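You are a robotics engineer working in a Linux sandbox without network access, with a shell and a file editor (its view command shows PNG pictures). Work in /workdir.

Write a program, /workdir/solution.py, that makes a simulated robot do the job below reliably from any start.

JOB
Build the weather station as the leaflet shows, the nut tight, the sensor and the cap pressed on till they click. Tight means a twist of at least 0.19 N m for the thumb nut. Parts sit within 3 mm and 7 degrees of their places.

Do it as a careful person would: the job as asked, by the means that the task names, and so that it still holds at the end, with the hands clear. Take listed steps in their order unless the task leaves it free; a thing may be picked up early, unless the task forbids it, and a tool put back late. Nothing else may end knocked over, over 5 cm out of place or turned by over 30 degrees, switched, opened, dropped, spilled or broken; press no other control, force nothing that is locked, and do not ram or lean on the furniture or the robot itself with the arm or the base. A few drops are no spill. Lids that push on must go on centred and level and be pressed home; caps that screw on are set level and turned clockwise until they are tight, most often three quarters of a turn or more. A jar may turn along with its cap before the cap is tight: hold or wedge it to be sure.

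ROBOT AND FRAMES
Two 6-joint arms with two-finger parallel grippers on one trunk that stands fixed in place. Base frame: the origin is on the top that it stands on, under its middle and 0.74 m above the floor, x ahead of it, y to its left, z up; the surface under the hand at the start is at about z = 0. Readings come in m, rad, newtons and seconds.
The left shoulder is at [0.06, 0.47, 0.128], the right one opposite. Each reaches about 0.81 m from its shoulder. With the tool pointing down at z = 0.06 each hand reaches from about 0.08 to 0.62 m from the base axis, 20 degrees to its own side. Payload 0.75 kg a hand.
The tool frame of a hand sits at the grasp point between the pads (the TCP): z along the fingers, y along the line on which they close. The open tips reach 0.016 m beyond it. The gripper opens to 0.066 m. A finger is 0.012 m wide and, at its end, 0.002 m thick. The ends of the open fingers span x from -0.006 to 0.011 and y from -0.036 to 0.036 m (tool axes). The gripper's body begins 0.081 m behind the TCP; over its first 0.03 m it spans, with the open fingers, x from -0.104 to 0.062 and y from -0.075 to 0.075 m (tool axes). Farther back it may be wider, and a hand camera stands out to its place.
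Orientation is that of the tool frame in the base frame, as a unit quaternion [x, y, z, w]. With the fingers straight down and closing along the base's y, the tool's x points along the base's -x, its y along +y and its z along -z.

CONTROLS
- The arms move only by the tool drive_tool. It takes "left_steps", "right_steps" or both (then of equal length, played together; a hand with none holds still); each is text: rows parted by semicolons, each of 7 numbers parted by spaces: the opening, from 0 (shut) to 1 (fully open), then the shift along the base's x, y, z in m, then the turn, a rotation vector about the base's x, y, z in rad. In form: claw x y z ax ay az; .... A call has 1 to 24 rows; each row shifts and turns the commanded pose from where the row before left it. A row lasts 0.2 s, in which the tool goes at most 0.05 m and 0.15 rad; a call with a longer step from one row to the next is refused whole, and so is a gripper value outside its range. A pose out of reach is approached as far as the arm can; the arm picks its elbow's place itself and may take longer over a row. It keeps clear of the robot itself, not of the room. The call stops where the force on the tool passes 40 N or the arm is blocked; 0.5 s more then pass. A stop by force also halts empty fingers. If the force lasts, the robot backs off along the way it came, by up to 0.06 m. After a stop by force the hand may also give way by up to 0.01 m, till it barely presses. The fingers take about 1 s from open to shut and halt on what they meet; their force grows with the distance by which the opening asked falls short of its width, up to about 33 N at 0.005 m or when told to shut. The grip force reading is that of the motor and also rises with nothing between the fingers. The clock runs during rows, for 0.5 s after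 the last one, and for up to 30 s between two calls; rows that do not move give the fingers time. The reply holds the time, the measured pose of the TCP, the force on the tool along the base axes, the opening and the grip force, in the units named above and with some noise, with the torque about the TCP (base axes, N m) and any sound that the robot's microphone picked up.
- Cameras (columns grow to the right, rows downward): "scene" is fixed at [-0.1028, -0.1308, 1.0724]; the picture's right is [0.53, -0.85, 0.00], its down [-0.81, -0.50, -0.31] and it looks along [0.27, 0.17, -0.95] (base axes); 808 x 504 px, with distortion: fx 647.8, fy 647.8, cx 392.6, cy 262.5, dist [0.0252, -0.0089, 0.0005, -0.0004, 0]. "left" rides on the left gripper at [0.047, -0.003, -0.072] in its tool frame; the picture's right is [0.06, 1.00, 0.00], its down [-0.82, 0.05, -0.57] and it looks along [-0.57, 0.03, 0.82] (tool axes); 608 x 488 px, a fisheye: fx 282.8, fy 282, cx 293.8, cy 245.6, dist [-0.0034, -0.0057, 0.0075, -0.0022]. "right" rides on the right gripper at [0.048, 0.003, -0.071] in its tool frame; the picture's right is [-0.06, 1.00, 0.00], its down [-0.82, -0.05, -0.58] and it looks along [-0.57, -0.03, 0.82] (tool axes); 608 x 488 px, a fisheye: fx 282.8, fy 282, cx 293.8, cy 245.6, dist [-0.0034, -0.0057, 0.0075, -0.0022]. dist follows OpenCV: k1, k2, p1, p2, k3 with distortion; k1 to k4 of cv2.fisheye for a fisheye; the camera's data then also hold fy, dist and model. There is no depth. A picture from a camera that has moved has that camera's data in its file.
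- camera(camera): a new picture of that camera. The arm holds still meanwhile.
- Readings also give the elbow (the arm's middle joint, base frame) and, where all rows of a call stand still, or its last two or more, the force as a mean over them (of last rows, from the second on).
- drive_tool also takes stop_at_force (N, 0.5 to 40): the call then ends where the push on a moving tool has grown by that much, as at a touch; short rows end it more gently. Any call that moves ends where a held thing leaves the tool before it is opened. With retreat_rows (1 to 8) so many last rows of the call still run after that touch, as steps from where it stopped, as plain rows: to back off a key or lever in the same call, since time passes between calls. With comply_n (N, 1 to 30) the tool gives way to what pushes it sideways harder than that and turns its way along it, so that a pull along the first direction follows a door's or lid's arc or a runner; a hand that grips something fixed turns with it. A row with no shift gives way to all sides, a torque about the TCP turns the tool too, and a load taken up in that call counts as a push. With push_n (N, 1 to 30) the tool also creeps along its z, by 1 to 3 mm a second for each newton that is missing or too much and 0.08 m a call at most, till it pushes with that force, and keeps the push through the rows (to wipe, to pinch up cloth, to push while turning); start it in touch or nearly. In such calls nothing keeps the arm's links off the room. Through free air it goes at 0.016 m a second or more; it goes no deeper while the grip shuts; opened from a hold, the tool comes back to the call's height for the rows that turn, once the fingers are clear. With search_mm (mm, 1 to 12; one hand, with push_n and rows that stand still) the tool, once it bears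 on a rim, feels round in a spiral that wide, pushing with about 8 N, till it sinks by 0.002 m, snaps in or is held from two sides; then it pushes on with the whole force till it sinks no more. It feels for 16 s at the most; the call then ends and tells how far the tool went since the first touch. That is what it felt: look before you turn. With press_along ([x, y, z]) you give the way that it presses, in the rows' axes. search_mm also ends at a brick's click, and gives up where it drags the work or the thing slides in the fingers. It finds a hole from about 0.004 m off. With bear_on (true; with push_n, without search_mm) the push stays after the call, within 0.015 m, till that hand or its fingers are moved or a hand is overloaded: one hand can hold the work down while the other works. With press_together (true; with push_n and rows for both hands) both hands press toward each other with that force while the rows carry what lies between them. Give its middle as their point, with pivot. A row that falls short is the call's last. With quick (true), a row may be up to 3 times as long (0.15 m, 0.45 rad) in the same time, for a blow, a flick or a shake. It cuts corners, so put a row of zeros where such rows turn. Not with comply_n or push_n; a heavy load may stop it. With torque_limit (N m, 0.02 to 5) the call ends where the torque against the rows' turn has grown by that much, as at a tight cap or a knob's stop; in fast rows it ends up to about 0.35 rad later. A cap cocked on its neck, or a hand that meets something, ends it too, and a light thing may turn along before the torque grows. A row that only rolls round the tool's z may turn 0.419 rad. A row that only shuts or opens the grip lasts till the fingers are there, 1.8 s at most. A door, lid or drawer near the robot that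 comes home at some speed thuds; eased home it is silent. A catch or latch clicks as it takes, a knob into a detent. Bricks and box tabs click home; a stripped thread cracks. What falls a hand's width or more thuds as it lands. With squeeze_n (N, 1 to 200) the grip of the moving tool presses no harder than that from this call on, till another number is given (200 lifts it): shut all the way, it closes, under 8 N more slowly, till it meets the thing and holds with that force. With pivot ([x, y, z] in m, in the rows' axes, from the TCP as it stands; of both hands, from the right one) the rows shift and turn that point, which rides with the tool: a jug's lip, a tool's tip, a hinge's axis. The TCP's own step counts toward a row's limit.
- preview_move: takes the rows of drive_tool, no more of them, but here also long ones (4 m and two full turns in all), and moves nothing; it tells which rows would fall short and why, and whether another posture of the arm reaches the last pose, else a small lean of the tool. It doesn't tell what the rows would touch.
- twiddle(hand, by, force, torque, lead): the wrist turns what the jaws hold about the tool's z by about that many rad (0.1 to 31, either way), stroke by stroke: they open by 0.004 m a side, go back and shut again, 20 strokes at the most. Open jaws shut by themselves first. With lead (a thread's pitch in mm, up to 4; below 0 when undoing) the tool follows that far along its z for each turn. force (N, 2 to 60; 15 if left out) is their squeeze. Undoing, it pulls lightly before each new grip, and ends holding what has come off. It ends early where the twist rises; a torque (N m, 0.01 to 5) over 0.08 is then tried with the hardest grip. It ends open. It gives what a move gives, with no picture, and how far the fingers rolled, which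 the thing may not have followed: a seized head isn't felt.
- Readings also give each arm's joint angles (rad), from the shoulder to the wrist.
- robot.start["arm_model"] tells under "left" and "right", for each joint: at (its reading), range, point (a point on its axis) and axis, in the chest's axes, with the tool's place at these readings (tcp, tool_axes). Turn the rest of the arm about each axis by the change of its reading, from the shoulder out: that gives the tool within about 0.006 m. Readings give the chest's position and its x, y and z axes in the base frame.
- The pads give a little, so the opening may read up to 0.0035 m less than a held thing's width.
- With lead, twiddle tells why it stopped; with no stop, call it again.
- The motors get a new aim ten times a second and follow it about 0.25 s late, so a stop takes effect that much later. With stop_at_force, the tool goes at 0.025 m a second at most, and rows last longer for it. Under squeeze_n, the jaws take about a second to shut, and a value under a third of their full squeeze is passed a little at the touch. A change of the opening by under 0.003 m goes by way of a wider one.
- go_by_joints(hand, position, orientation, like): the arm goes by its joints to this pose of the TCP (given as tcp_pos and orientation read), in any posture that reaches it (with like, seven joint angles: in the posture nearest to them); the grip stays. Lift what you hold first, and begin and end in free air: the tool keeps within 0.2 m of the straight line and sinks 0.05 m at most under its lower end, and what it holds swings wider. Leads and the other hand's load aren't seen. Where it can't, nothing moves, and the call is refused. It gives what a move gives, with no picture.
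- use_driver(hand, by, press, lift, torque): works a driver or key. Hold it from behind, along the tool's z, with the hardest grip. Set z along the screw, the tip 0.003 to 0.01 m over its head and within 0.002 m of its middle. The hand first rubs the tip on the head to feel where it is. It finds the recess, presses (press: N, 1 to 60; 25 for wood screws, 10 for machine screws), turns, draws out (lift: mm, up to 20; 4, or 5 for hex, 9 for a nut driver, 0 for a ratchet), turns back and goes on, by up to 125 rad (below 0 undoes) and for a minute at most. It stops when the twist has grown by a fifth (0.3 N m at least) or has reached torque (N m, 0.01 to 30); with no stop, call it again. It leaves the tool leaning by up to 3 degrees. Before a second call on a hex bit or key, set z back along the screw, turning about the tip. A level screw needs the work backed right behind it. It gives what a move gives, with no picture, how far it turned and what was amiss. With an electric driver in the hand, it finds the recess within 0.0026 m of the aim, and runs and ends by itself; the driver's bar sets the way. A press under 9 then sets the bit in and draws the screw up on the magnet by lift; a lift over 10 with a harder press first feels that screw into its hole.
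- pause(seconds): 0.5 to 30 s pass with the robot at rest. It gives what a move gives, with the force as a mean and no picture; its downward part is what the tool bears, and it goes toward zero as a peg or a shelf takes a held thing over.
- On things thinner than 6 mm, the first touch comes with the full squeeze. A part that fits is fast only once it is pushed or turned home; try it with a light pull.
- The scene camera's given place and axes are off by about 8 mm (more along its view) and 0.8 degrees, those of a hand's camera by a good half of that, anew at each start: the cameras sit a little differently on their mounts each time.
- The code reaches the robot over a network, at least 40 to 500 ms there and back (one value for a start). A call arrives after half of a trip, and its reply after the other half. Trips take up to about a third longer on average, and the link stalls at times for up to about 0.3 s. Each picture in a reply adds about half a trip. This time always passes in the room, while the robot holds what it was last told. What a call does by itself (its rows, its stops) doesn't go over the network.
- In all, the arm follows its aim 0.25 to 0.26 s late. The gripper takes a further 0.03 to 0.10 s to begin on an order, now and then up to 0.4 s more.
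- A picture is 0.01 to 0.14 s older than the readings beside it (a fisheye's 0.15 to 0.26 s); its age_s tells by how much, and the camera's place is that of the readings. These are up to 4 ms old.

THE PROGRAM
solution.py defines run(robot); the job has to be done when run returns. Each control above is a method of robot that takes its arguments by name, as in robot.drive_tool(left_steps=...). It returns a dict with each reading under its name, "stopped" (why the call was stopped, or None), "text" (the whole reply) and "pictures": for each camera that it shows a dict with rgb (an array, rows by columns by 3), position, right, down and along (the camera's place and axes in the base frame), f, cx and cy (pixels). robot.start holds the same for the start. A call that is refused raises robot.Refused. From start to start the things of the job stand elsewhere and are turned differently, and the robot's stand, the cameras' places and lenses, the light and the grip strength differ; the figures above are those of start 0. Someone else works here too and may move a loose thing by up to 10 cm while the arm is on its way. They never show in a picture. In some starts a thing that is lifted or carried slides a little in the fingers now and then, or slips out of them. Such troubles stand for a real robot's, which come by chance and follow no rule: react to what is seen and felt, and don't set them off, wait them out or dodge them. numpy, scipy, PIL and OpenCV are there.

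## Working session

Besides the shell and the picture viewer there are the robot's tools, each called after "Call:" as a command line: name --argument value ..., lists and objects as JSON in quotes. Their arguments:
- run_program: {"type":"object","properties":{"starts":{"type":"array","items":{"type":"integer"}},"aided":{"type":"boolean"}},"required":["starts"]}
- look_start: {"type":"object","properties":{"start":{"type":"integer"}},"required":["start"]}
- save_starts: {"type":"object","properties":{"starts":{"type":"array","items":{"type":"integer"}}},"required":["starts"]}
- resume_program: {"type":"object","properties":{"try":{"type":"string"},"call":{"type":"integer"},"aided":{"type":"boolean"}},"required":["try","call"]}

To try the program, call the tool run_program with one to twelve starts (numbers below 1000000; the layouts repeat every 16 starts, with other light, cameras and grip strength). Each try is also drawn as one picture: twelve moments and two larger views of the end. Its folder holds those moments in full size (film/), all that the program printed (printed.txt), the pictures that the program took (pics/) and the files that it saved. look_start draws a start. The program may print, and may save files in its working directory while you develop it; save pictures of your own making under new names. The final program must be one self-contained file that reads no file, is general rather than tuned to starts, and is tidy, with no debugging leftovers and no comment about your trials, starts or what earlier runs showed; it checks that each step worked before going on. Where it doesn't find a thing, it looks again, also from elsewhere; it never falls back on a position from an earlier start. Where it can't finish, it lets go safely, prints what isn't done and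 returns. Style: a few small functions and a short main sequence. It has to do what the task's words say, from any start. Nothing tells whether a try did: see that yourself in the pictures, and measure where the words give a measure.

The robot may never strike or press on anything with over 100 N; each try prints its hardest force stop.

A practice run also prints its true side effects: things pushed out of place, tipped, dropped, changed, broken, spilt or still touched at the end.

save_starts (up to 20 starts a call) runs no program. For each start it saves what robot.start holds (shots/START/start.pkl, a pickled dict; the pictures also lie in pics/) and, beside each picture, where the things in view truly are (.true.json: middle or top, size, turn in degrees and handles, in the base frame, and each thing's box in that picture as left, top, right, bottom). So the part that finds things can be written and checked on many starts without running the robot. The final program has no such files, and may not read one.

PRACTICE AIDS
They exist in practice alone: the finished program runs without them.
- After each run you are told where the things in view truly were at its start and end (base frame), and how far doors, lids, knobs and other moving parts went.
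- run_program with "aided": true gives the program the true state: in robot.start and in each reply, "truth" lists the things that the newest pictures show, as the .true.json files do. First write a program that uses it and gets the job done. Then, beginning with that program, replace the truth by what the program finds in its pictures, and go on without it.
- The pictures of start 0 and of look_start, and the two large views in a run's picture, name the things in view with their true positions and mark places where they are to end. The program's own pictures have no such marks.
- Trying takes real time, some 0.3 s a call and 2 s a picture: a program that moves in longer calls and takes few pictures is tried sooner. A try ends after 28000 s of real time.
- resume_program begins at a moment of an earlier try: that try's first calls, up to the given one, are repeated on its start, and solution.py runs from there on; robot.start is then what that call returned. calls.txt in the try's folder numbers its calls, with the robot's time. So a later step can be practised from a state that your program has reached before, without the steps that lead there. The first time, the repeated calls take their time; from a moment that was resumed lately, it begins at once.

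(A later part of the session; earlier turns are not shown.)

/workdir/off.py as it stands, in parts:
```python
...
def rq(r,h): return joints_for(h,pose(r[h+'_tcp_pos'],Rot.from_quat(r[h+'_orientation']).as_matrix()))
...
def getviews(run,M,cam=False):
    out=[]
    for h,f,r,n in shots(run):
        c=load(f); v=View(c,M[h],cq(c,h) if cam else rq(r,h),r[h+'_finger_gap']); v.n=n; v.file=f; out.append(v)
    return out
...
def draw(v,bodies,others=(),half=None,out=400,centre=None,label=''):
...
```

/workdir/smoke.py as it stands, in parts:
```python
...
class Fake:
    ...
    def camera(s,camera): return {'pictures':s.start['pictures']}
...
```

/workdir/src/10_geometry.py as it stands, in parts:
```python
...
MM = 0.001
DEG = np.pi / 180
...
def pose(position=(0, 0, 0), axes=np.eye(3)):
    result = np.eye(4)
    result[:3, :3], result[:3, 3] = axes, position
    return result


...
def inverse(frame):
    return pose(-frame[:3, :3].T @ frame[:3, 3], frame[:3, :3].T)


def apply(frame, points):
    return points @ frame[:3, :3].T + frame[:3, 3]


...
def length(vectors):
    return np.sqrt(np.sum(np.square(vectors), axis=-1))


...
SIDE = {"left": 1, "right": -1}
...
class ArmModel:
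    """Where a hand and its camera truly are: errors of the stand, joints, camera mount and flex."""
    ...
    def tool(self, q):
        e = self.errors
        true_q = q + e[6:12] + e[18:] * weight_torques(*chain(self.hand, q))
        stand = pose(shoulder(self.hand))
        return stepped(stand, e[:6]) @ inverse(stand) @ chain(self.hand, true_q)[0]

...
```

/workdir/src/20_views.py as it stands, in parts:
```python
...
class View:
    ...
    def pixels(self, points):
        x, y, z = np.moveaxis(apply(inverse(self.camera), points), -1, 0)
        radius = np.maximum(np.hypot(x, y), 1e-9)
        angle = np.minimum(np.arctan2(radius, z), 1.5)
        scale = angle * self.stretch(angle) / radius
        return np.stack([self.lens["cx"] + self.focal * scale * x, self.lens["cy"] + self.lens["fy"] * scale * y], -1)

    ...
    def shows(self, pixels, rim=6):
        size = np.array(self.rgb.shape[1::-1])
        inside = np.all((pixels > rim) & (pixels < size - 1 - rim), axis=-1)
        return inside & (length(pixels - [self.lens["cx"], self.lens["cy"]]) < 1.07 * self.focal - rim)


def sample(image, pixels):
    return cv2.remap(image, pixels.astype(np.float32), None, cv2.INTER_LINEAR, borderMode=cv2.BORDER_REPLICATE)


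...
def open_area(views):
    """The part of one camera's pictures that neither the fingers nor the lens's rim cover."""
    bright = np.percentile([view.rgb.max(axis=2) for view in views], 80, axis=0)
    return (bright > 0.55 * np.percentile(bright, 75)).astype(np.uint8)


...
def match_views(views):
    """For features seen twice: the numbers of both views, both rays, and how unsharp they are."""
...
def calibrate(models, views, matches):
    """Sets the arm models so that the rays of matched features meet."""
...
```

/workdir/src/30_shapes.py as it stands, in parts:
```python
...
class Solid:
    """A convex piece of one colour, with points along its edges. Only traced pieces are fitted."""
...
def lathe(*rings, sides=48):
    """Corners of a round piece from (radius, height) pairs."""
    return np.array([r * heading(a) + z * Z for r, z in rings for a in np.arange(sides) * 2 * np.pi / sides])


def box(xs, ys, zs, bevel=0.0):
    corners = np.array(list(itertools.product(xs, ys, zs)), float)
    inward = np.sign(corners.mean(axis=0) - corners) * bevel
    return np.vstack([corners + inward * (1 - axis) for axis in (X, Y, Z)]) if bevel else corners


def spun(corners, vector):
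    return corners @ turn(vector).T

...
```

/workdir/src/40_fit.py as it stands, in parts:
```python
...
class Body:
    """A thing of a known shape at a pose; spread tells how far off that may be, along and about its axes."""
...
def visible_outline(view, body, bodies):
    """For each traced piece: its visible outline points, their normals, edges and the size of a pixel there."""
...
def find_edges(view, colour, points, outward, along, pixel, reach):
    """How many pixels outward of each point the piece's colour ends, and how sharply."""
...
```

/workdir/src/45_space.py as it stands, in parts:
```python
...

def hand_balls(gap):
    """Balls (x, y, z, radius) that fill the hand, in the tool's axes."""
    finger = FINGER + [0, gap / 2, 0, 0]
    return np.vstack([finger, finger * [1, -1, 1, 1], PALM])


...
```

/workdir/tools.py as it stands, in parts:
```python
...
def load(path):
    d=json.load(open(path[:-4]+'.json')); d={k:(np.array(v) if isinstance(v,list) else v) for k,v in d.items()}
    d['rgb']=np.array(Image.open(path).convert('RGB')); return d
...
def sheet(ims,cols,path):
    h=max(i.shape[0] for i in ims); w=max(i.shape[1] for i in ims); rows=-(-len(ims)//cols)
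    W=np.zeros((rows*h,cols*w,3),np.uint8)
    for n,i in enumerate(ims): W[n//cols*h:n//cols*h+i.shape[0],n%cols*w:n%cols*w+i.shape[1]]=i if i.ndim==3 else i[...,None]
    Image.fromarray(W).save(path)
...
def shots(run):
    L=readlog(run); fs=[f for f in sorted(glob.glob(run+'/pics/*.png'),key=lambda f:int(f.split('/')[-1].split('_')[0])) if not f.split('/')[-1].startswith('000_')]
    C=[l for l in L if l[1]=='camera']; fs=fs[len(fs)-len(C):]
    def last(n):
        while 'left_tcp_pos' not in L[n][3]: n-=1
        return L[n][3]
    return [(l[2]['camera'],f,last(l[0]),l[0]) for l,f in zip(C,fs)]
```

Call:
run_program --starts '[24,25,26,27,28,29,30,31]'

```text
start 24: the program ran to its end; ended at 276 s after 200 calls; force stops 0; side effects: none; picture: runs/008_start24/film.png
truly, at the start (base frame, m): mast foot middle [0.291, -0.004, 0.086], turned 103.0 degrees; louvre dish middle [0.228, 0.343, 0.008], turned 38.0 degrees; louvre dish middle [0.316, 0.346, 0.008], turned 0.0 degrees; louvre dish middle [0.367, 0.187, 0.008], turned -149.0 degrees; louvre dish middle [0.092, 0.194, 0.008], turned 77.0 degrees; roof dish middle [0.273, 0.113, 0.008], turned 67.0 degrees; ball bearing middle [0.257, -0.2, 0.021], turned -90.0 degrees; rotor hub middle [0.173, -0.153, 0.011], turned 163.0 degrees; wind cup middle [0.09, 0.096, 0.008], turned 122.0 degrees; wind cup middle [0.246, -0.306, 0.018], turned -7.0 degrees; wind cup middle [0.413, -0.219, 0.008], turned 43.0 degrees; humidity sensor middle [0.371, -0.396, 0.01], turned -71.0 degrees; thumb nut middle [0.285, -0.334, 0.018], turned -169.0 degrees; mast cap middle [0.175, -0.422, 0.012], turned -156.0 degrees; leaflet middle [0.547, -0.102, 0.133], turned -87.0 degrees; parts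 board middle [0.295, -0.245, 0.014], turned -90.0 degrees
truly, at the end (base frame, m): mast foot middle [0.291, -0.004, 0.086], turned 103.0 degrees; louvre dish middle [0.228, 0.343, 0.008], turned 38.0 degrees; louvre dish middle [0.316, 0.346, 0.008], turned 0.0 degrees; louvre dish middle [0.367, 0.187, 0.008], turned -149.0 degrees; louvre dish middle [0.092, 0.194, 0.008], turned 77.0 degrees; roof dish middle [0.273, 0.113, 0.008], turned 67.0 degrees; ball bearing middle [0.257, -0.2, 0.021], turned -90.0 degrees; rotor hub middle [0.173, -0.153, 0.011], turned 163.0 degrees; wind cup middle [0.09, 0.096, 0.008], turned 122.0 degrees; wind cup middle [0.246, -0.306, 0.018], turned -7.0 degrees; wind cup middle [0.413, -0.219, 0.008], turned 43.0 degrees; humidity sensor middle [0.371, -0.396, 0.01], turned -71.0 degrees; thumb nut middle [0.285, -0.334, 0.018], turned -169.0 degrees; mast cap middle [0.175, -0.422, 0.012], turned -156.0 degrees; parts board middle [0.295, -0.245, 0.014], turned -90.0 degrees; leaflet middle [0.547, -0.102, 0.133], turned -87.0 degrees

start 25: the program ran to its end; ended at 225 s after 178 calls; force stops 0; side effects: none; picture: runs/008_start25/film.png
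truly, at the start (base frame, m): mast foot middle [0.135, 0.003, 0.086], turned 72.0 degrees; louvre dish middle [0.104, 0.16, 0.008], turned 21.0 degrees; louvre dish middle [0.103, 0.352, 0.008], turned -97.0 degrees; louvre dish middle [0.26, 0.094, 0.008], turned 172.0 degrees; louvre dish middle [0.311, 0.301, 0.008], turned -128.0 degrees; roof dish middle [0.212, 0.198, 0.008], turned -36.0 degrees; ball bearing middle [0.207, -0.2, 0.021], turned -90.0 degrees; rotor hub middle [0.194, -0.279, 0.022], turned -136.0 degrees; wind cup middle [0.031, -0.216, 0.008], turned -131.0 degrees; wind cup middle [0.333, -0.166, 0.011], turned 1.0 degrees; wind cup middle [0.322, -0.041, 0.008], turned 53.0 degrees; humidity sensor middle [0.182, -0.395, 0.005], turned 154.0 degrees; thumb nut middle [0.162, -0.101, 0.007], turned -104.0 degrees; mast cap middle [0.444, -0.336, 0.012], turned -39.0 degrees; leaflet middle [0.519, 0.066, 0.133], turned -94.0 degrees; parts board middle [0.245, -0.245, 0.014], turned -90.0 degrees
truly, at the end (base frame, m): mast foot middle [0.135, 0.003, 0.086], turned 72.0 degrees; louvre dish middle [0.104, 0.16, 0.008], turned 21.0 degrees; louvre dish middle [0.103, 0.352, 0.008], turned -97.0 degrees; louvre dish middle [0.26, 0.094, 0.008], turned 172.0 degrees; louvre dish middle [0.311, 0.301, 0.008], turned -128.0 degrees; roof dish middle [0.212, 0.198, 0.008], turned -36.0 degrees; ball bearing middle [0.207, -0.2, 0.021], turned -90.0 degrees; rotor hub middle [0.194, -0.279, 0.022], turned -136.0 degrees; wind cup middle [0.031, -0.216, 0.008], turned -131.0 degrees; wind cup middle [0.333, -0.166, 0.011], turned 1.0 degrees; wind cup middle [0.322, -0.041, 0.008], turned 53.0 degrees; humidity sensor middle [0.182, -0.395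, 0.005], turned 154.0 degrees; thumb nut middle [0.162, -0.101, 0.007], turned -104.0 degrees; mast cap middle [0.444, -0.336, 0.012], turned -39.0 degrees; parts board middle [0.245, -0.245, 0.014], turned -90.0 degrees; leaflet middle [0.519, 0.066, 0.133], turned -94.0 degrees

start 26: the program ran to its end; ended at 256 s after 178 calls; force stops 0; side effects: none; picture: runs/008_start26/film.png
truly, at the start (base frame, m): mast foot middle [0.223, 0.023, 0.086], turned 63.0 degrees; louvre dish middle [0.231, 0.142, 0.008], turned -4.0 degrees; louvre dish middle [0.34, 0.161, 0.008], turned -133.0 degrees; louvre dish middle [0.204, 0.33, 0.008], turned -90.0 degrees; louvre dish middle [0.366, 0.365, 0.008], turned 9.0 degrees; roof dish middle [0.279, 0.341, 0.008], turned 80.0 degrees; ball bearing middle [0.257, -0.15, 0.021], turned -90.0 degrees; rotor hub middle [0.411, -0.213, 0.011], turned -150.0 degrees; wind cup middle [0.336, -0.385, 0.008], turned -166.0 degrees; wind cup middle [0.442, -0.029, 0.008], turned 100.0 degrees; wind cup middle [0.226, -0.326, 0.009], turned -50.0 degrees; humidity sensor middle [0.369, -0.004, 0.01], turned -72.0 degrees; thumb nut middle [0.174, -0.192, 0.007], turned 126.0 degrees; mast cap middle [0.107, -0.145, 0.012], turned 180.0 degrees; parts board middle [0.295, -0.195, 0.014], turned -90.0 degrees; leaflet middle [0.588, -0.081, 0.133], turned -89.0 degrees
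truly, at the end (base frame, m): mast foot middle [0.223, 0.023, 0.086], turned 63.0 degrees; louvre dish middle [0.231, 0.142, 0.008], turned -4.0 degrees; louvre dish middle [0.34, 0.161, 0.008], turned -133.0 degrees; louvre dish middle [0.204, 0.33, 0.008], turned -90.0 degrees; louvre dish middle [0.366, 0.365, 0.008], turned 9.0 degrees; roof dish middle [0.279, 0.341, 0.008], turned 80.0 degrees; ball bearing middle [0.257, -0.15, 0.021], turned -90.0 degrees; rotor hub middle [0.411, -0.213, 0.011], turned -150.0 degrees; wind cup middle [0.336, -0.385, 0.008], turned -166.0 degrees; wind cup middle [0.442, -0.029, 0.008], turned 100.0 degrees; wind cup middle [0.226, -0.326, 0.009], turned -50.0 degrees; humidity sensor middle [0.369, -0.004, 0.01], turned -72.0 degrees; thumb nut middle [0.174, -0.192, 0.007], turned 126.0 degrees; mast cap middle [0.107, -0.145, 0.012], turned 180.0 degrees; parts board middle [0.295, -0.195, 0.014], turned -90.0 degrees; leaflet middle [0.588, -0.081, 0.133], turned -89.0 degrees

start 27: the program ran to its end; ended at 227 s after 178 calls; force stops 0; side effects: none; picture: runs/008_start27/film.png
truly, at the start (base frame, m): mast foot middle [0.211, 0.034, 0.086], turned -96.0 degrees; louvre dish middle [0.146, 0.138, 0.008], turned -77.0 degrees; louvre dish middle [0.027, 0.325, 0.008], turned 33.0 degrees; louvre dish middle [0.024, 0.109, 0.008], turned -80.0 degrees; louvre dish middle [0.288, 0.271, 0.008], turned -144.0 degrees; roof dish middle [0.231, 0.436, 0.008], turned -159.0 degrees; ball bearing middle [0.207, -0.15, 0.021], turned -90.0 degrees; rotor hub middle [0.317, -0.009, 0.011], turned 49.0 degrees; wind cup middle [0.243, 0.156, 0.008], turned -151.0 degrees; wind cup middle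 [0.275, -0.221, 0.019], turned 11.0 degrees; wind cup middle [0.02, -0.216, 0.008], turned -10.0 degrees; humidity sensor middle [0.135, 0.064, 0.01], turned -130.0 degrees; thumb nut middle [0.15, -0.113, 0.007], turned -172.0 degrees; mast cap middle [0.385, -0.34, 0.012], turned -93.0 degrees; leaflet middle [0.506, -0.013, 0.133], turned -79.0 degrees; parts board middle [0.245, -0.195, 0.014], turned -90.0 degrees
truly, at the end (base frame, m): mast foot middle [0.274, 0.066, 0.086], turned -92.0 degrees; louvre dish middle [0.146, 0.138, 0.008], turned -77.0 degrees; louvre dish middle [0.027, 0.325, 0.008], turned 33.0 degrees; louvre dish middle [0.024, 0.109, 0.008], turned -80.0 degrees; louvre dish middle [0.288, 0.271, 0.008], turned -144.0 degrees; roof dish middle [0.231, 0.436, 0.008], turned -159.0 degrees; ball bearing middle [0.207, -0.15, 0.021], turned -90.0 degrees; rotor hub middle [0.317, -0.009, 0.011], turned 49.0 degrees; wind cup middle [0.243, 0.156, 0.008], turned -151.0 degrees; wind cup middle [0.275, -0.221, 0.019], turned 11.0 degrees; wind cup middle [0.02, -0.216, 0.008], turned -10.0 degrees; humidity sensor middle [0.135, 0.064, 0.01], turned -130.0 degrees; thumb nut middle [0.15, -0.113, 0.007], turned -172.0 degrees; mast cap middle [0.385, -0.34, 0.012], turned -93.0 degrees; parts board middle [0.245, -0.195, 0.014], turned -90.0 degrees; leaflet middle [0.506, -0.013, 0.133], turned -79.0 degrees

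start 28: the program ran to its end; ended at 220 s after 178 calls; force stops 0; side effects: none; picture: runs/008_start28/film.png
truly, at the start (base frame, m): mast foot middle [0.273, 0.107, 0.086], turned -84.0 degrees; louvre dish middle [0.391, 0.063, 0.008], turned 27.0 degrees; louvre dish middle [0.315, 0.277, 0.008], turned 19.0 degrees; louvre dish middle [0.132, 0.157, 0.008], turned 71.0 degrees; louvre dish middle [0.272, 0.415, 0.008], turned -162.0 degrees; roof dish middle [0.367, 0.393, 0.008], turned -116.0 degrees; ball bearing middle [0.208, -0.079, 0.021], turned -95.0 degrees; rotor hub middle [0.152, -0.23, 0.019], turned -146.0 degrees; wind cup middle [0.468, -0.18, 0.008], turned -46.0 degrees; wind cup middle [0.169, -0.354, 0.008], turned -97.0 degrees; wind cup middle [0.533, -0.076, 0.008], turned 66.0 degrees; humidity sensor middle [0.311, -0.156, 0.021], turned 111.0 degrees; thumb nut middle [0.429, -0.078, 0.007], turned 2.0 degrees; mast cap middle [0.393, -0.019, 0.012], turned -141.0 degrees; parts board middle [0.241, -0.127, 0.014], turned -95.0 degrees; leaflet middle [0.55, 0.19, 0.133], turned -92.0 degrees
truly, at the end (base frame, m): mast foot middle [0.273, 0.107, 0.086], turned -84.0 degrees; louvre dish middle [0.391, 0.063, 0.008], turned 27.0 degrees; louvre dish middle [0.315, 0.277, 0.008], turned 19.0 degrees; louvre dish middle [0.132, 0.157, 0.008], turned 71.0 degrees; louvre dish middle [0.272, 0.415, 0.008], turned -162.0 degrees; roof dish middle [0.367, 0.393, 0.008], turned -116.0 degrees; ball bearing middle [0.208, -0.079, 0.021], turned -95.0 degrees; rotor hub middle [0.152, -0.23, 0.019], turned -146.0 degrees; wind cup middle [0.468, -0.18, 0.008], turned -46.0 degrees; wind cup middle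 [0.169, -0.354, 0.008], turned -97.0 degrees; wind cup middle [0.533, -0.076, 0.008], turned 66.0 degrees; humidity sensor middle [0.311, -0.156, 0.021], turned 111.0 degrees; thumb nut middle [0.429, -0.078, 0.007], turned 2.0 degrees; mast cap middle [0.393, -0.019, 0.012], turned -141.0 degrees; parts board middle [0.241, -0.127, 0.014], turned -95.0 degrees; leaflet middle [0.55, 0.19, 0.133], turned -92.0 degrees

start 29: the program ran to its end; ended at 293 s after 178 calls; force stops 0; side effects: none; picture: runs/008_start29/film.png
truly, at the start (base frame, m): mast foot middle [0.217, 0.11, 0.086], turned 122.0 degrees; louvre dish middle [0.442, 0.341, 0.008], turned 81.0 degrees; louvre dish middle [0.133, -0.025, 0.008], turned -44.0 degrees; louvre dish middle [0.39, 0.242, 0.008], turned -168.0 degrees; louvre dish middle [0.108, 0.274, 0.008], turned 166.0 degrees; roof dish middle [0.266, 0.292, 0.008], turned -50.0 degrees; ball bearing middle [0.257, -0.1, 0.021], turned -90.0 degrees; rotor hub middle [0.305, -0.231, 0.022], turned 2.0 degrees; wind cup middle [0.193, -0.129, 0.008], turned 64.0 degrees; wind cup middle [0.408, 0.118, 0.008], turned -8.0 degrees; wind cup middle [0.308, -0.372, 0.008], turned -146.0 degrees; humidity sensor middle [0.235, 0.005, 0.01], turned -52.0 degrees; thumb nut middle [0.395, -0.212, 0.007], turned -116.0 degrees; mast cap middle [0.318, 0.065, 0.012], turned 146.0 degrees; parts board middle [0.295, -0.145, 0.014], turned -90.0 degrees; leaflet middle [0.573, -0.014, 0.133], turned -92.0 degrees
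truly, at the end (base frame, m): mast foot middle [0.217, 0.11, 0.086], turned 122.0 degrees; louvre dish middle [0.442, 0.341, 0.008], turned 81.0 degrees; louvre dish middle [0.133, -0.025, 0.008], turned -44.0 degrees; louvre dish middle [0.39, 0.242, 0.008], turned -168.0 degrees; louvre dish middle [0.108, 0.274, 0.008], turned 166.0 degrees; roof dish middle [0.266, 0.292, 0.008], turned -50.0 degrees; ball bearing middle [0.257, -0.1, 0.021], turned -90.0 degrees; rotor hub middle [0.305, -0.231, 0.022], turned 2.0 degrees; wind cup middle [0.193, -0.129, 0.008], turned 64.0 degrees; wind cup middle [0.408, 0.118, 0.008], turned -8.0 degrees; wind cup middle [0.308, -0.372, 0.008], turned -146.0 degrees; humidity sensor middle [0.235, 0.005, 0.01], turned -52.0 degrees; thumb nut middle [0.395, -0.212, 0.007], turned -116.0 degrees; mast cap middle [0.318, 0.065, 0.012], turned 146.0 degrees; parts board middle [0.295, -0.145, 0.014], turned -90.0 degrees; leaflet middle [0.573, -0.014, 0.133], turned -92.0 degrees

start 30: the program ran to its end; ended at 258 s after 178 calls; force stops 0; side effects: none; picture: runs/008_start30/film.png
truly, at the start (base frame, m): mast foot middle [0.306, 0.099, 0.086], turned 105.0 degrees; louvre dish middle [0.15, 0.147, 0.008], turned -63.0 degrees; louvre dish middle [0.34, 0.21, 0.008], turned -99.0 degrees; louvre dish middle [0.231, 0.309, 0.008], turned -169.0 degrees; louvre dish middle [0.459, 0.34, 0.008], turned -43.0 degrees; roof dish middle [0.143, 0.323, 0.008], turned 107.0 degrees; ball bearing middle [0.257, -0.1, 0.021], turned -90.0 degrees; rotor hub middle [0.411, 0.038, 0.011], turned 178.0 degrees; wind cup middle [0.421, -0.159, 0.008], turned -3.0 degrees; wind cup middle [0.129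, -0.281, 0.008], turned -81.0 degrees; wind cup middle [0.175, 0.052, 0.008], turned 80.0 degrees; humidity sensor middle [0.2, -0.131, 0.01], turned -89.0 degrees; thumb nut middle [0.335, -0.028, 0.018], turned 77.0 degrees; mast cap middle [0.434, 0.166, 0.012], turned -151.0 degrees; parts board middle [0.295, -0.145, 0.014], turned -90.0 degrees; leaflet middle [0.57, 0.053, 0.133], turned -87.0 degrees
truly, at the end (base frame, m): mast foot middle [0.306, 0.099, 0.086], turned 105.0 degrees; louvre dish middle [0.15, 0.147, 0.008], turned -63.0 degrees; louvre dish middle [0.34, 0.21, 0.008], turned -99.0 degrees; louvre dish middle [0.231, 0.309, 0.008], turned -169.0 degrees; louvre dish middle [0.459, 0.34, 0.008], turned -43.0 degrees; roof dish middle [0.143, 0.323, 0.008], turned 107.0 degrees; ball bearing middle [0.257, -0.1, 0.021], turned -90.0 degrees; rotor hub middle [0.411, 0.038, 0.011], turned 178.0 degrees; wind cup middle [0.421, -0.159, 0.008], turned -3.0 degrees; wind cup middle [0.129, -0.281, 0.008], turned -81.0 degrees; wind cup middle [0.175, 0.052, 0.008], turned 80.0 degrees; humidity sensor middle [0.2, -0.131, 0.01], turned -89.0 degrees; thumb nut middle [0.335, -0.028, 0.018], turned 77.0 degrees; mast cap middle [0.434, 0.166, 0.012], turned -151.0 degrees; parts board middle [0.295, -0.145, 0.014], turned -90.0 degrees; leaflet middle [0.57, 0.053, 0.133], turned -87.0 degrees

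start 31: the program ran to its end; ended at 255 s after 178 calls; force stops 0; side effects: none; picture: runs/008_start31/film.png
truly, at the start (base frame, m): mast foot middle [0.179, 0.04, 0.086], turned 32.0 degrees; louvre dish middle [0.307, 0.297, 0.008], turned -129.0 degrees; louvre dish middle [0.065, 0.209, 0.008], turned -144.0 degrees; louvre dish middle [0.294, 0.141, 0.008], turned 82.0 degrees; louvre dish middle [0.299, -0.007, 0.008], turned -28.0 degrees; roof dish middle [0.067, 0.316, 0.008], turned 65.0 degrees; ball bearing middle [0.207, -0.15, 0.021], turned -90.0 degrees; rotor hub middle [0.157, -0.327, 0.017], turned 55.0 degrees; wind cup middle [0.392, -0.177, 0.008], turned 97.0 degrees; wind cup middle [0.029, -0.092, 0.008], turned 137.0 degrees; wind cup middle [0.255, -0.199, 0.019], turned 146.0 degrees; humidity sensor middle [0.293, -0.156, 0.021], turned 58.0 degrees; thumb nut middle [0.33, -0.294, 0.01], turned 165.0 degrees; mast cap middle [0.368, 0.174, 0.012], turned -95.0 degrees; leaflet middle [0.539, 0.077, 0.133], turned -86.0 degrees; parts board middle [0.245, -0.195, 0.014], turned -90.0 degrees
truly, at the end (base frame, m): mast foot middle [0.179, 0.04, 0.086], turned 32.0 degrees; louvre dish middle [0.307, 0.297, 0.008], turned -129.0 degrees; louvre dish middle [0.065, 0.209, 0.008], turned -144.0 degrees; louvre dish middle [0.294, 0.141, 0.008], turned 82.0 degrees; louvre dish middle [0.299, -0.007, 0.008], turned -28.0 degrees; roof dish middle [0.067, 0.316, 0.008], turned 65.0 degrees; ball bearing middle [0.207, -0.15, 0.021], turned -90.0 degrees; rotor hub middle [0.157, -0.327, 0.017], turned 55.0 degrees; wind cup middle [0.392, -0.177, 0.008], turned 97.0 degrees; wind cup middle [0.029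, -0.092, 0.008], turned 137.0 degrees; wind cup middle [0.255, -0.199, 0.019], turned 146.0 degrees; humidity sensor middle [0.293, -0.156, 0.021], turned 58.0 degrees; thumb nut middle [0.33, -0.294, 0.01], turned 165.0 degrees; mast cap middle [0.368, 0.174, 0.012], turned -95.0 degrees; parts board middle [0.245, -0.195, 0.014], turned -90.0 degrees; leaflet middle [0.539, 0.077, 0.133], turned -86.0 degrees
```

```bash
cd /workdir; cat > a6.py <<'E'
import glob,numpy as np,collections
D=collections.defaultdict(list)
for f in glob.glob('runs/008_*/dev.txt'):
    for l in open(f):
        w=l.split()
        if w[0]=='settle': D[w[1],w[2]].append([float(x) for x in w[4:]])
for k,v in sorted(D.items()):
    v=np.array(v).reshape(-1,7,6); lat=np.hypot(v[...,0],v[...,1])
    print(k,len(v),'lat',lat.mean(0).round(2),'z',abs(v[...,2]).mean(0).round(1),'best',np.minimum.accumulate(lat,1).mean(0)[[2,4,6]].round(2),'rot',np.linalg.norm(v[:,[0,-1],3:],axis=2).mean(0).round(0))
E
python a6.py
```

```text
('left', 'A') 16 lat [1.37 0.82 0.66 0.67 0.81 0.48 0.43] z [3.5 1.8 1.5 1.6 1.1 1.2 1.3] best [0.49 0.44 0.31] rot [9. 7.]
('left', 'B') 16 lat [1.58 0.79 0.74 0.52 0.71 0.79 0.42] z [3.1 1.4 1.3 1.  1.  1.1 0.7] best [0.55 0.38 0.26] rot [10. 12.]
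('left', 'C') 16 lat [1.42 0.61 0.5  0.53 0.54 0.63 0.53] z [3.2 1.4 1.2 1.1 1.4 1.1 0.9] best [0.36 0.29 0.25] rot [7. 7.]
('left', 'D') 16 lat [2.18 0.89 0.94 0.84 0.73 0.68 0.83] z [3.3 2.1 1.1 1.  1.1 1.2 1.3] best [0.64 0.49 0.37] rot [10. 11.]
('right', 'A') 16 lat [1.17 0.76 0.57 0.69 0.64 0.77 0.81] z [1.  1.2 1.7 2.1 2.6 2.5 2. ] best [0.48 0.4  0.37] rot [ 7. 22.]
('right', 'B') 16 lat [1.53 0.77 0.97 0.83 0.76 0.71 0.69] z [1.  1.4 1.3 0.9 1.1 0.9 0.9] best [0.65 0.42 0.32] rot [ 6. 12.]
('right', 'C') 16 lat [1.55 0.8  0.82 0.64 0.69 0.74 0.75] z [1.3 1.9 1.8 1.4 1.1 1.1 1.1] best [0.59 0.47 0.33] rot [ 7. 13.]
('right', 'D') 16 lat [1.47 0.88 0.73 0.85 0.85 0.71 0.67] z [0.9 1.  1.3 1.2 0.9 1.1 0.9] best [0.6  0.45 0.37] rot [ 6. 15.]
```

```bash
cd /workdir; export OMP_NUM_THREADS=1; cat >> off.py <<'E'
def surveyrun(s): return f'runs/00{7 if s<24 else 8}_start{s}'
def surveyed(s,name='cal'):
    M={h:ArmModel(h) for h in SIDE}
    for h,e in pickle.load(open(surveyrun(s)+f'/{name}.pkl','rb')).items(): M[h].errors=e
    return M,getviews(surveyrun(s),M)
E
cat > a4.py <<'E'
exec(open('off.py').read()); cv2.setNumThreads(1)
for s in map(int,sys.argv[1:]):
    M={h:ArmModel(h) for h in SIDE}; V=getviews(surveyrun(s),M)[:30]
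    t=time.time(); m=match_views(V); pickle.dump(m,open(surveyrun(s)+'/m.pkl','wb'))
    t1=time.time(); e=calibrate(list(M.values()),V,m); print(s,len(m[0]),'%.2f px %.1f %.1f'%(e*283,t1-t,time.time()-t1),' | '.join(' '.join('%.0f'%v for v in M[h].errors[[9,10,11,12,13,14,20,21,22]]*1000) for h in M))
    pickle.dump({h:M[h].errors for h in M},open(surveyrun(s)+'/cal.pkl','wb'))
E
python a4.py 16 17 18 19 20 21 22 23 > o1 & python a4.py 24 25 26 27 28 29 30 31 > o2; wait; cat o1 o2
cat > a8.py <<'E'
exec(open('off.py').read())
M,V=surveyed(24); S=shots(surveyrun(24)); ims=[]
for v,(h,f,r,n) in list(zip(V,S))[30:37]:
    T=M['right'].tool(rq(r,'right')); e=apply(inverse(T),v.camera[:3,3]); print(e)
    ax=X if abs(e[1])>abs(e[0]) else Y
    if min(abs(e[:2]))>.06: continue
    a,b=np.meshgrid(np.arange(-130,100,.5),np.arange(-230,30,.5)); im=sample(v.rgb,v.pixels(apply(T,(a[...,None]*ax+b[...,None]*Z)*MM))); im=(255*(im/255)**.6).astype(np.uint8)
    for x in range(-120,100,20):
        cv2.putText(im,str(x),((x+130)*2-12,10),0,.35,(255,255,0))
        for z in range(-220,30,20): cv2.circle(im,((x+130)*2,(z+230)*2),1,(255,0,0),-1); cv2.putText(im,str(z),(0,(z+230)*2+3),0,.35,(255,255,0))
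    ims.append(im)
sheet(ims,4,'v/a.png')
E
python a8.py
```

```text
16 7277 0.17 px 7.4 2.6 -79 28 45 -1 3 -0 -3 5 2 | -16 5 2 6 3 -9 0 -1 -1
17 6106 0.19 px 6.4 2.4 24 25 90 4 -4 2 -1 2 2 | -32 57 -2 -3 -1 -2 -1 -0 -1
18 8493 0.19 px 7.2 2.6 -25 -4 -3 -0 -0 -5 0 -1 -2 | 60 4 5 -0 1 3 -2 2 3
19 6566 0.19 px 7.4 2.3 68 -11 -50 -4 -5 4 -1 1 -0 | 9 -36 7 6 -1 -9 0 1 2
20 7974 0.19 px 7.9 2.4 24 -1 25 -2 3 7 -0 -6 -2 | -2 20 48 -1 -4 2 -1 -2 2
21 7437 0.17 px 7.5 2.4 24 40 32 1 -3 -4 -0 -1 0 | 24 -10 -63 -2 -1 -2 -1 -1 -1
22 11628 0.16 px 6.6 2.3 30 -21 42 0 2 -4 -1 -1 -1 | -55 18 61 -2 -1 8 -2 -1 2
23 5922 0.19 px 6.7 2.3 31 26 -35 -4 0 7 -1 0 -1 | -19 -8 9 -0 -5 -0 -1 0 -0
24 7040 0.18 px 7.7 2.6 -8 3 -18 -4 6 -3 -0 -2 -2 | 20 -27 75 1 4 -3 0 0 -3
25 7992 0.18 px 7.7 2.5 82 6 -40 0 -2 -1 1 4 -0 | 1 -29 9 3 -2 -7 0 1 -1
26 7654 0.17 px 6.4 2.5 -60 34 24 4 4 -8 0 1 0 | -32 -15 -17 2 -4 -1 -1 -2 -1
27 9292 0.20 px 8.1 2.5 -20 -27 -30 -2 1 -1 -0 1 1 | -64 -11 -17 1 -1 1 0 0 -4
28 7297 0.28 px 7.9 2.5 16 40 50 -1 2 7 0 2 0 | -40 5 -15 3 -1 0 -0 4 -0
29 9936 0.20 px 8.4 2.4 -36 -21 87 1 0 5 -1 -2 -5 | 12 32 4 -1 -2 1 -1 -1 -0
30 11783 0.17 px 7.6 2.4 23 28 30 3 2 0 -1 -1 -1 | -7 16 -14 5 1 -2 -1 -1 2
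31 8310 0.17 px 6.8 2.3 58 -15 -42 -3 -3 8 -1 -1 1 | 37 17 23 1 2 -2 -0 -2 -1
[ 0.2654 -0.0514 -0.1086]
[ 0.2255  0.1502 -0.1018]
[ 0.0536  0.2673 -0.0979]
[-0.1522  0.2272 -0.1003]
[-0.2682  0.0527 -0.0995]
[-0.2253 -0.1524 -0.0957]
[-0.0526 -0.2687 -0.1002]
```

View /workdir/v/a.png

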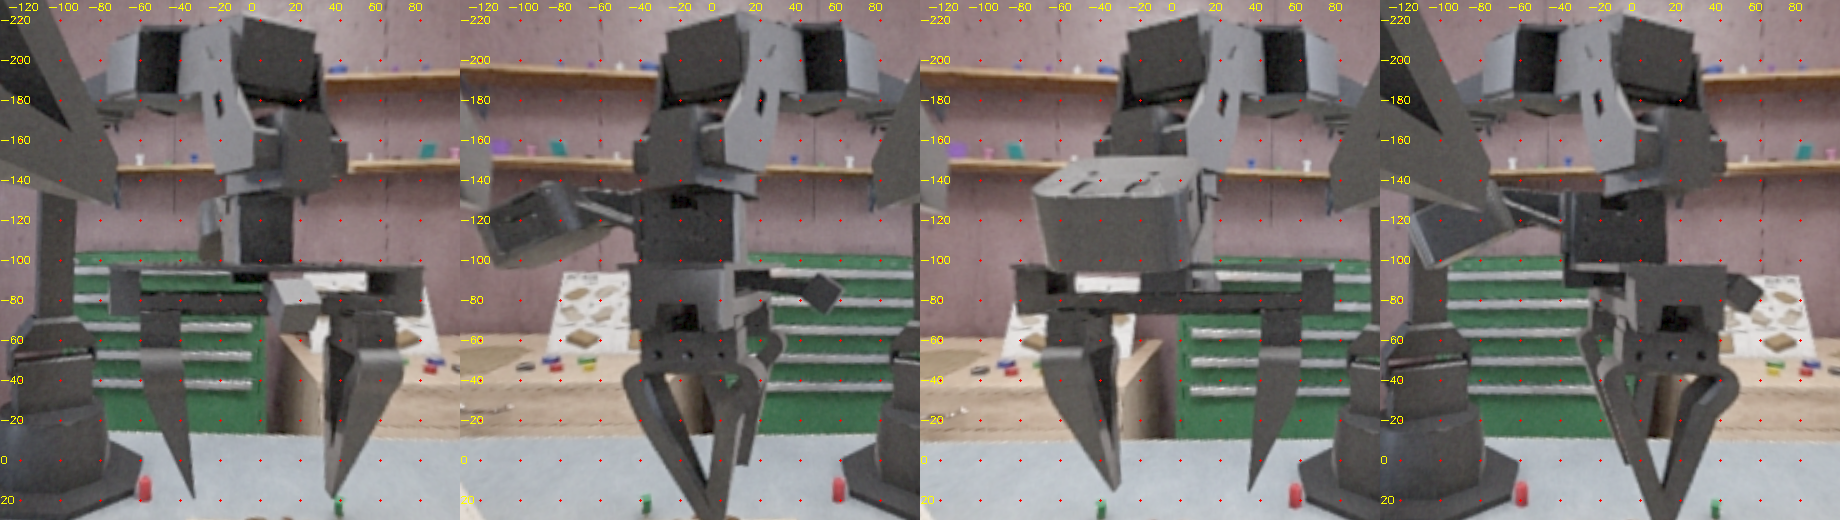

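```bash
cd /workdir; export OMP_NUM_THREADS=1; cat > a8.py <<'E'
exec(open('off.py').read())
M,V=surveyed(24); S=shots(surveyrun(24)); ims=[]
def grid(v,T,o,ax,lo=-40):
    a,b=np.meshgrid(np.arange(lo,lo+80,.2),np.arange(-70,24,.2)); im=sample(v.rgb,v.pixels(apply(T,(o+a[...,None]*ax+b[...,None]*Z)*MM))); im=(255*(im/255)**.6).astype(np.uint8)
    for x in range(lo+10,lo+80,10):
        cv2.putText(im,str(x),((x-lo)*5-8,10),0,.35,(255,255,0))
        for z in range(-60,24,10): cv2.circle(im,((x-lo)*5,(z+70)*5),1,(255,0,0),-1); cv2.putText(im,str(z),(0,(z+70)*5+3),0,.35,(255,255,0))
    ims.append(im)
T=lambda i:M['right'].tool(rq(S[i][2],'right'))
grid(V[32],T(32),Y*40,X); grid(V[30],T(30),X*0,Y,-80); grid(V[15],V[15].tool,Y*33,X); grid(V[37],V[37].tool,Y*V[37].gap*500,X)
print([v.gap for v in V[37:]])
sheet(ims,4,'v/a.png')
E
python a8.py
```

```text
[0.03, 0.01, 0.0, 0.066]
```

View /workdir/v/a.png

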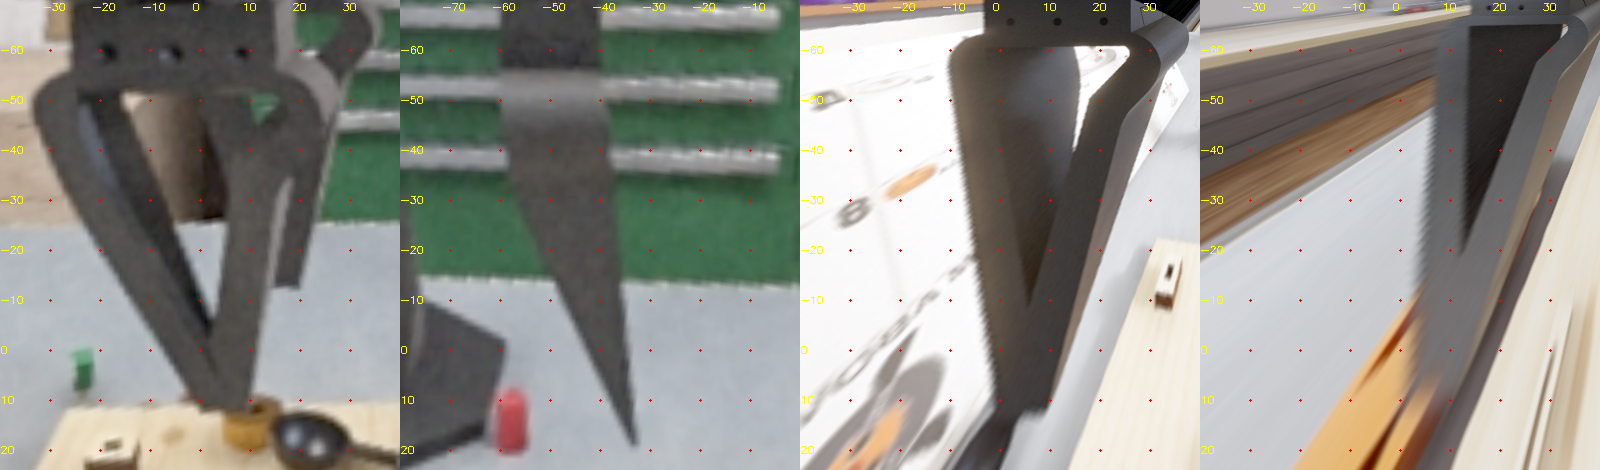

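```bash
cd /workdir; export OMP_NUM_THREADS=1; cat >> off.py <<'E'
def dimrows(v,b,alts,reach,others=()):
    """rows of slopes for each alternative shape (0.05 mm steps) and body step, and weighted misses"""
    rows=[];rhs=[];n=len(alts)
    for solid,P,O,A,px in visible_outline(v,b,[b]+list(others)):
        miss,sharp=find_edges(v,solid.colour,P,O,A,px,reach); k=b.shape.index(solid)
        C=apply(b.pose,solid.corners); Hs=(C@O.T); wgt=np.exp((Hs-Hs.max(0))/2e-6)/(length(C[:,None]-P)+1e-6); wgt/=wgt.sum(0)
        J=np.zeros((len(P),n+6))
        for j in range(n): J[:,j]=(((apply(b.pose,alts[j][k].corners)-C)@O.T)*wgt).sum(0)/.05/px
        J[:,n:]=np.hstack([O,np.cross(P-b.pose[:3,3],O)])/px[:,None]
        w=np.sqrt(np.clip((sharp-2)/10,0,1))/(1+(miss/(reach/2.5))**2); rows.append(J*w[:,None]); rhs.append(miss*w)
    return (np.vstack(rows),np.hstack(rhs)) if rows else (np.zeros((0,n+6)),np.zeros(0))
E
cat > a8.py <<'E'
exec(open('off.py').read())
def f(g,zt,a,b,yi,th,c,d,ji,jo):
    g=g*500; P=np.vstack([box((a,b),(g+yi,g+yi+th),(zt,)),box((c,d),(g+ji,g+jo),(-46,-51))])
    return [Solid('black',P*[1,s,1]) for s in (1,-1)]
obs=[]
M,V=surveyed(24); S=shots(surveyrun(24))
for i in list(range(30,37))+[40]: obs.append((V[i],M['right'].tool(rq(S[i][2],'right')),S[i][2]['right_finger_gap'],3))
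for i in (37,38): obs.append((V[i],V[i].tool,V[i].gap,1))
for s in range(16,32):
    M,V=surveyed(s)
    for i in (0,15): obs.append((V[i],V[i].tool,V[i].gap,.3))
x=np.array([14,-2,10,0,1,-28,20,5,25.]); n=len(x)
for reach in (20,15,12,10,8,6,5,4,4):
    H=np.eye(n)*.01; g_=np.zeros(n); cache={}
    for v,T,g,w in obs:
        g=round(g,3)
        if g not in cache: cache[g]=[f(g,*x)]+[f(g,*(x+np.eye(n)[k]*.05)) for k in range(n)]
        J,r=dimrows(v,Body('f',T,cache[g][0]),cache[g][1:],reach if w<3 else max(2,reach//3)); H+=w*J[:,:n].T@J[:,:n]; g_+=w*J[:,:n].T@r
    x=x+np.linalg.solve(H,g_); x[4]=max(x[4],.3)
print(x.round(2))
ims=[draw(v,[Body('f',T,f(g,*x))],out=400) for v,T,g,w in [obs[i] for i in (0,2,7,8)]]
ims+=[draw(v,[Body('f',T,f(g,*x))],out=400,half=130,centre=T[:3,3]) for v,T,g,w in [obs[i] for i in (10,11,14,17)]]
sheet(ims,4,'v/a.png')
E
python a8.py
```

```text
[ 15.09  -1.48   8.29  -0.16   1.88 -24.22  21.04   6.27  27.24]
```

View /workdir/v/a.png

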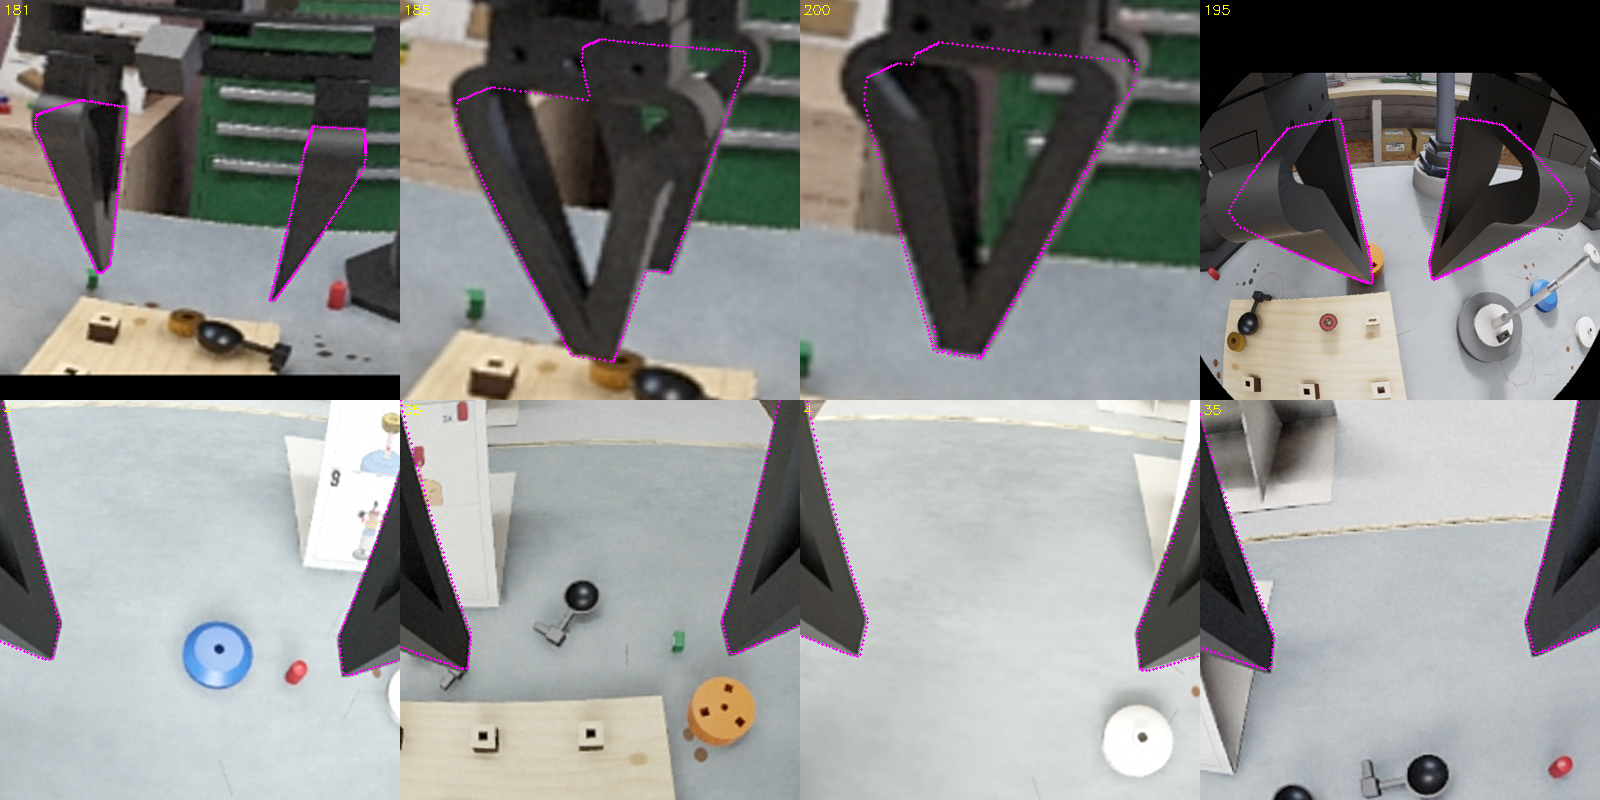

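```bash
cd /workdir; export OMP_NUM_THREADS=1; python - <<'E'
s=open('src/30_shapes.py').read(); s=s[:s.index('#SHAPES')]
s+='''
def disc(colour, radius, height):
    return Solid(colour, lathe((radius, height), (radius, height + 0.02), sides=20))


def hand_shape(gap):
    half = gap / 2 / MM
    finger = np.vstack([box((-1.7, 8.5), (0, 2), (15.3,)), box((-26, 23), (6, 28), (-46, -60))]) + [0, half, 0]
    root = box((-26, 23), (half + 6, 78), (-46, -97))
    return [Solid("black", corners * [1, side, 1], False) for corners in (finger, root) for side in (1, -1)]


BOWL = spun(lathe(*[(16.2 * np.cos(a), -16.2 * np.sin(a)) for a in np.linspace(0, 1.45, 7)], sides=28), -90 * DEG * X)
BLOCKS = [(-94, 42), (-16, 42), (62, 42)]
SHAPES = {
    "foot": [Solid("grey", lathe((48, 2.7), (48, 11), (47, 12), sides=60)), Solid("white", lathe((28, 12), (28, 17.6))),
             Solid("black", box((-7.7, 7.7), (-23.65, -14.15), (17.6, 25))),
             Solid("metal", lathe((6.4, 17.6), (6.4, 47.5), sides=16)), Solid("metal", lathe((3.9, 47.5), (3.9, 135), sides=16)),
             Solid("metal", lathe((2.9, 135), (2.9, 169), (1, 172), sides=16))],
    "sensor": [Solid("green", box((-7, 7), (-4.4, 4.4), (5.5, 20), 1)), Solid("yellow", box((-4.4, 4.4), (-1.45, 1.45), (0, 5.5)))],
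    "louvre": [Solid("white", lathe((28, 0), (28, 8.5), (7, 13))), Solid("white", lathe((6.5, 8), (6.5, 16), sides=16), False),
               disc("hole", 4.2, 16)],
    "roof": [Solid("blue", lathe((28, 0), (28, 8.4), (18.8, 16))), disc("hole", 4.2, 16)],
    "nut": [Solid("yellow", lathe((12.7, 4.5), (12.7, 14), sides=32)), Solid("yellow", lathe((8, 0), (8, 4.5), sides=16), False),
            disc("hole", 4.35, 14)],
    "bearing": [Solid("metal", lathe((10.8, 0), (10.8, 7), sides=32)), disc("red", 8.85, 7), disc("metal", 5.5, 7.02)],
    "hub": [Solid("orange", lathe((26, 0), (26, 21))), disc("hole", 3.15, 21),
            *[Solid("hole", spun(box((13.4, 20.6), (-3.6, 3.6), (21, 21.02)), k * 120 * DEG * Z)) for k in range(3)]],
    "cap": [Solid("red", lathe((6.7, 0), (6.7, 21), (1.7, 24), sides=24))],
    "cup": [Solid("black", BOWL + [43.2, 2.2, 0]), Solid("black", box((-6, 6), (-6, 6), (-6.8, 6.7), 0.6)),
            Solid("black", box((-3.3, 3.3), (-3.3, 3.3), (-21.4, 0), 0.5)), Solid("black", box((0, 29), (-2.5, 2.5), (-2.1, 2.1)))],
    "board": [Solid("wood", box((-120, 120), (-75, 75), (0, 11))), Solid("wood", box((-102, -86), (-43, -33), (11, 19)), False),
              *[Solid("wood", box((x - 9, x + 9), (y - 9, y + 9), (11, 27)), False) for x, y in BLOCKS],
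              *[Solid("hole", box((x - 3.7, x + 3.7), (y - 3.7, y + 3.7), (27, 27.02))) for x, y in BLOCKS]],
    "leaflet": [Solid("white", np.vstack([box((-210, 210), (0, 193), (0,)), box((-210, 210), (135, 193), (265,))]))],
    "post": [Solid("black", lathe((25, 0), (25, 1000), sides=12), False), Solid("black", lathe((52, 0), (52, 25), sides=16), False)],
    "stand": [Solid("black", lathe((105, 0), (105, 15), sides=12), False), Solid("black", lathe((75, 0), (75, 150), sides=12), False)],
}
'''
open('src/30_shapes.py','w').write(s)
s=open('src/45_space.py').read(); a=s.index('PALM ='); b=s.index('\n\ndef hand_balls')
s=s[:a]+'''PALM = np.array([[52, 0, -80, 16], [32, 0, -87, 13], [-12, 0, -118, 33], [-52, 0, -126, 17], [0, 0, -158, 43], [0, 0, -200, 43],
                 *[[x, y, -94, 20] for x in (-11, 7) for y in (-28, 0, 28)],
                 *[[x, y, -88, 22] for x in (-11, 7) for y in (-61, 61)],
                 *[[x, y, z, 19] for x, z in ((-77, -120), (-97, -111)) for y in (-10, 10)]]) * MM
FINGER = np.array([[0.3, 1.8, 13, 2.4], [6.5, 1.8, 13, 2.4], [-1.5, 4, 5, 4.3], [6.7, 4, 5, 4.3], [-4.5, 7, -7, 6.5], [7.7, 7, -7, 6.5],
                   [-8, 11, -22, 9.5], [9, 11, -22, 9.5], [-13, 17, -44, 15], [10, 17, -44, 15], [-2, 17, -66, 19]]) * MM
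'''+s[b:]; open('src/45_space.py','w').write(s)
E
cat > a5.py <<'E'
exec(open('off.py').read())
ims=[]
xs,ys=.58-np.arange(240)*.003,.54-np.arange(360)*.003
P=np.stack(np.broadcast_arrays(xs[:,None],ys[None],.012),-1)
for s in range(16,32):
    M,W=surveyed(s); W=W[:30]; C=[];Q=[]; G=[]
    areas={h:cv2.erode(open_area([v for v in W if v.model.hand==h]),np.ones((7,7))) for h in SIDE}
    for v in W:
        px=v.pixels(P); d=v.camera[:3,3]-P; q=(v.shows(px)&(sample(areas[v.model.hand],px)>0))*d[...,2]/length(d)**1.5; Q.append(q); c=sample(v.rgb,px); g=np.median(c[q>.6*q.max()],0); G.append(g); C.append(c/g*170)
    o=np.argsort(-np.array(Q),0)[:3]; ims.append(np.median(np.take_along_axis(np.array(C),o[...,None],0),0).clip(0,255).astype(np.uint8))
    print(s,np.mean(G[:15],0).round(),np.mean(G[15:],0).round(),np.std(G,0).round())
sheet(ims,4,'v/a.png')
E
python a5.py
```

```text
16 [187. 198. 201.] [153. 160. 159.] [18. 20. 22.]
17 [153. 162. 164.] [147. 146. 144.] [12. 14. 15.]
18 [194. 200. 199.] [160. 164. 160.] [20. 21. 22.]
19 [173. 182. 188.] [170. 174. 178.] [16. 14. 13.]
20 [170. 182. 187.] [170. 175. 173.] [ 7.  8. 10.]
21 [171. 181. 182.] [162. 169. 161.] [ 9. 10. 13.]
22 [174. 182. 184.] [145. 152. 150.] [17. 18. 19.]
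23 [236. 245. 251.] [150. 159. 165.] [44. 44. 44.]
24 [203. 205. 208.] [160. 162. 165.] [25. 25. 25.]
25 [178. 183. 175.] [175. 175. 169.] [15. 13. 12.]
26 [178. 185. 181.] [170. 170. 162.] [11. 13. 14.]
27 [189. 199. 207.] [177. 186. 191.] [12. 11. 12.]
28 [175. 183. 188.] [185. 191. 193.] [11. 10. 10.]
29 [179. 186. 194.] [165. 181. 192.] [13. 11. 11.]
30 [173. 180. 184.] [173. 181. 182.] [9. 9. 8.]
31 [165. 170. 164.] [164. 167. 161.] [12. 12. 11.]
```

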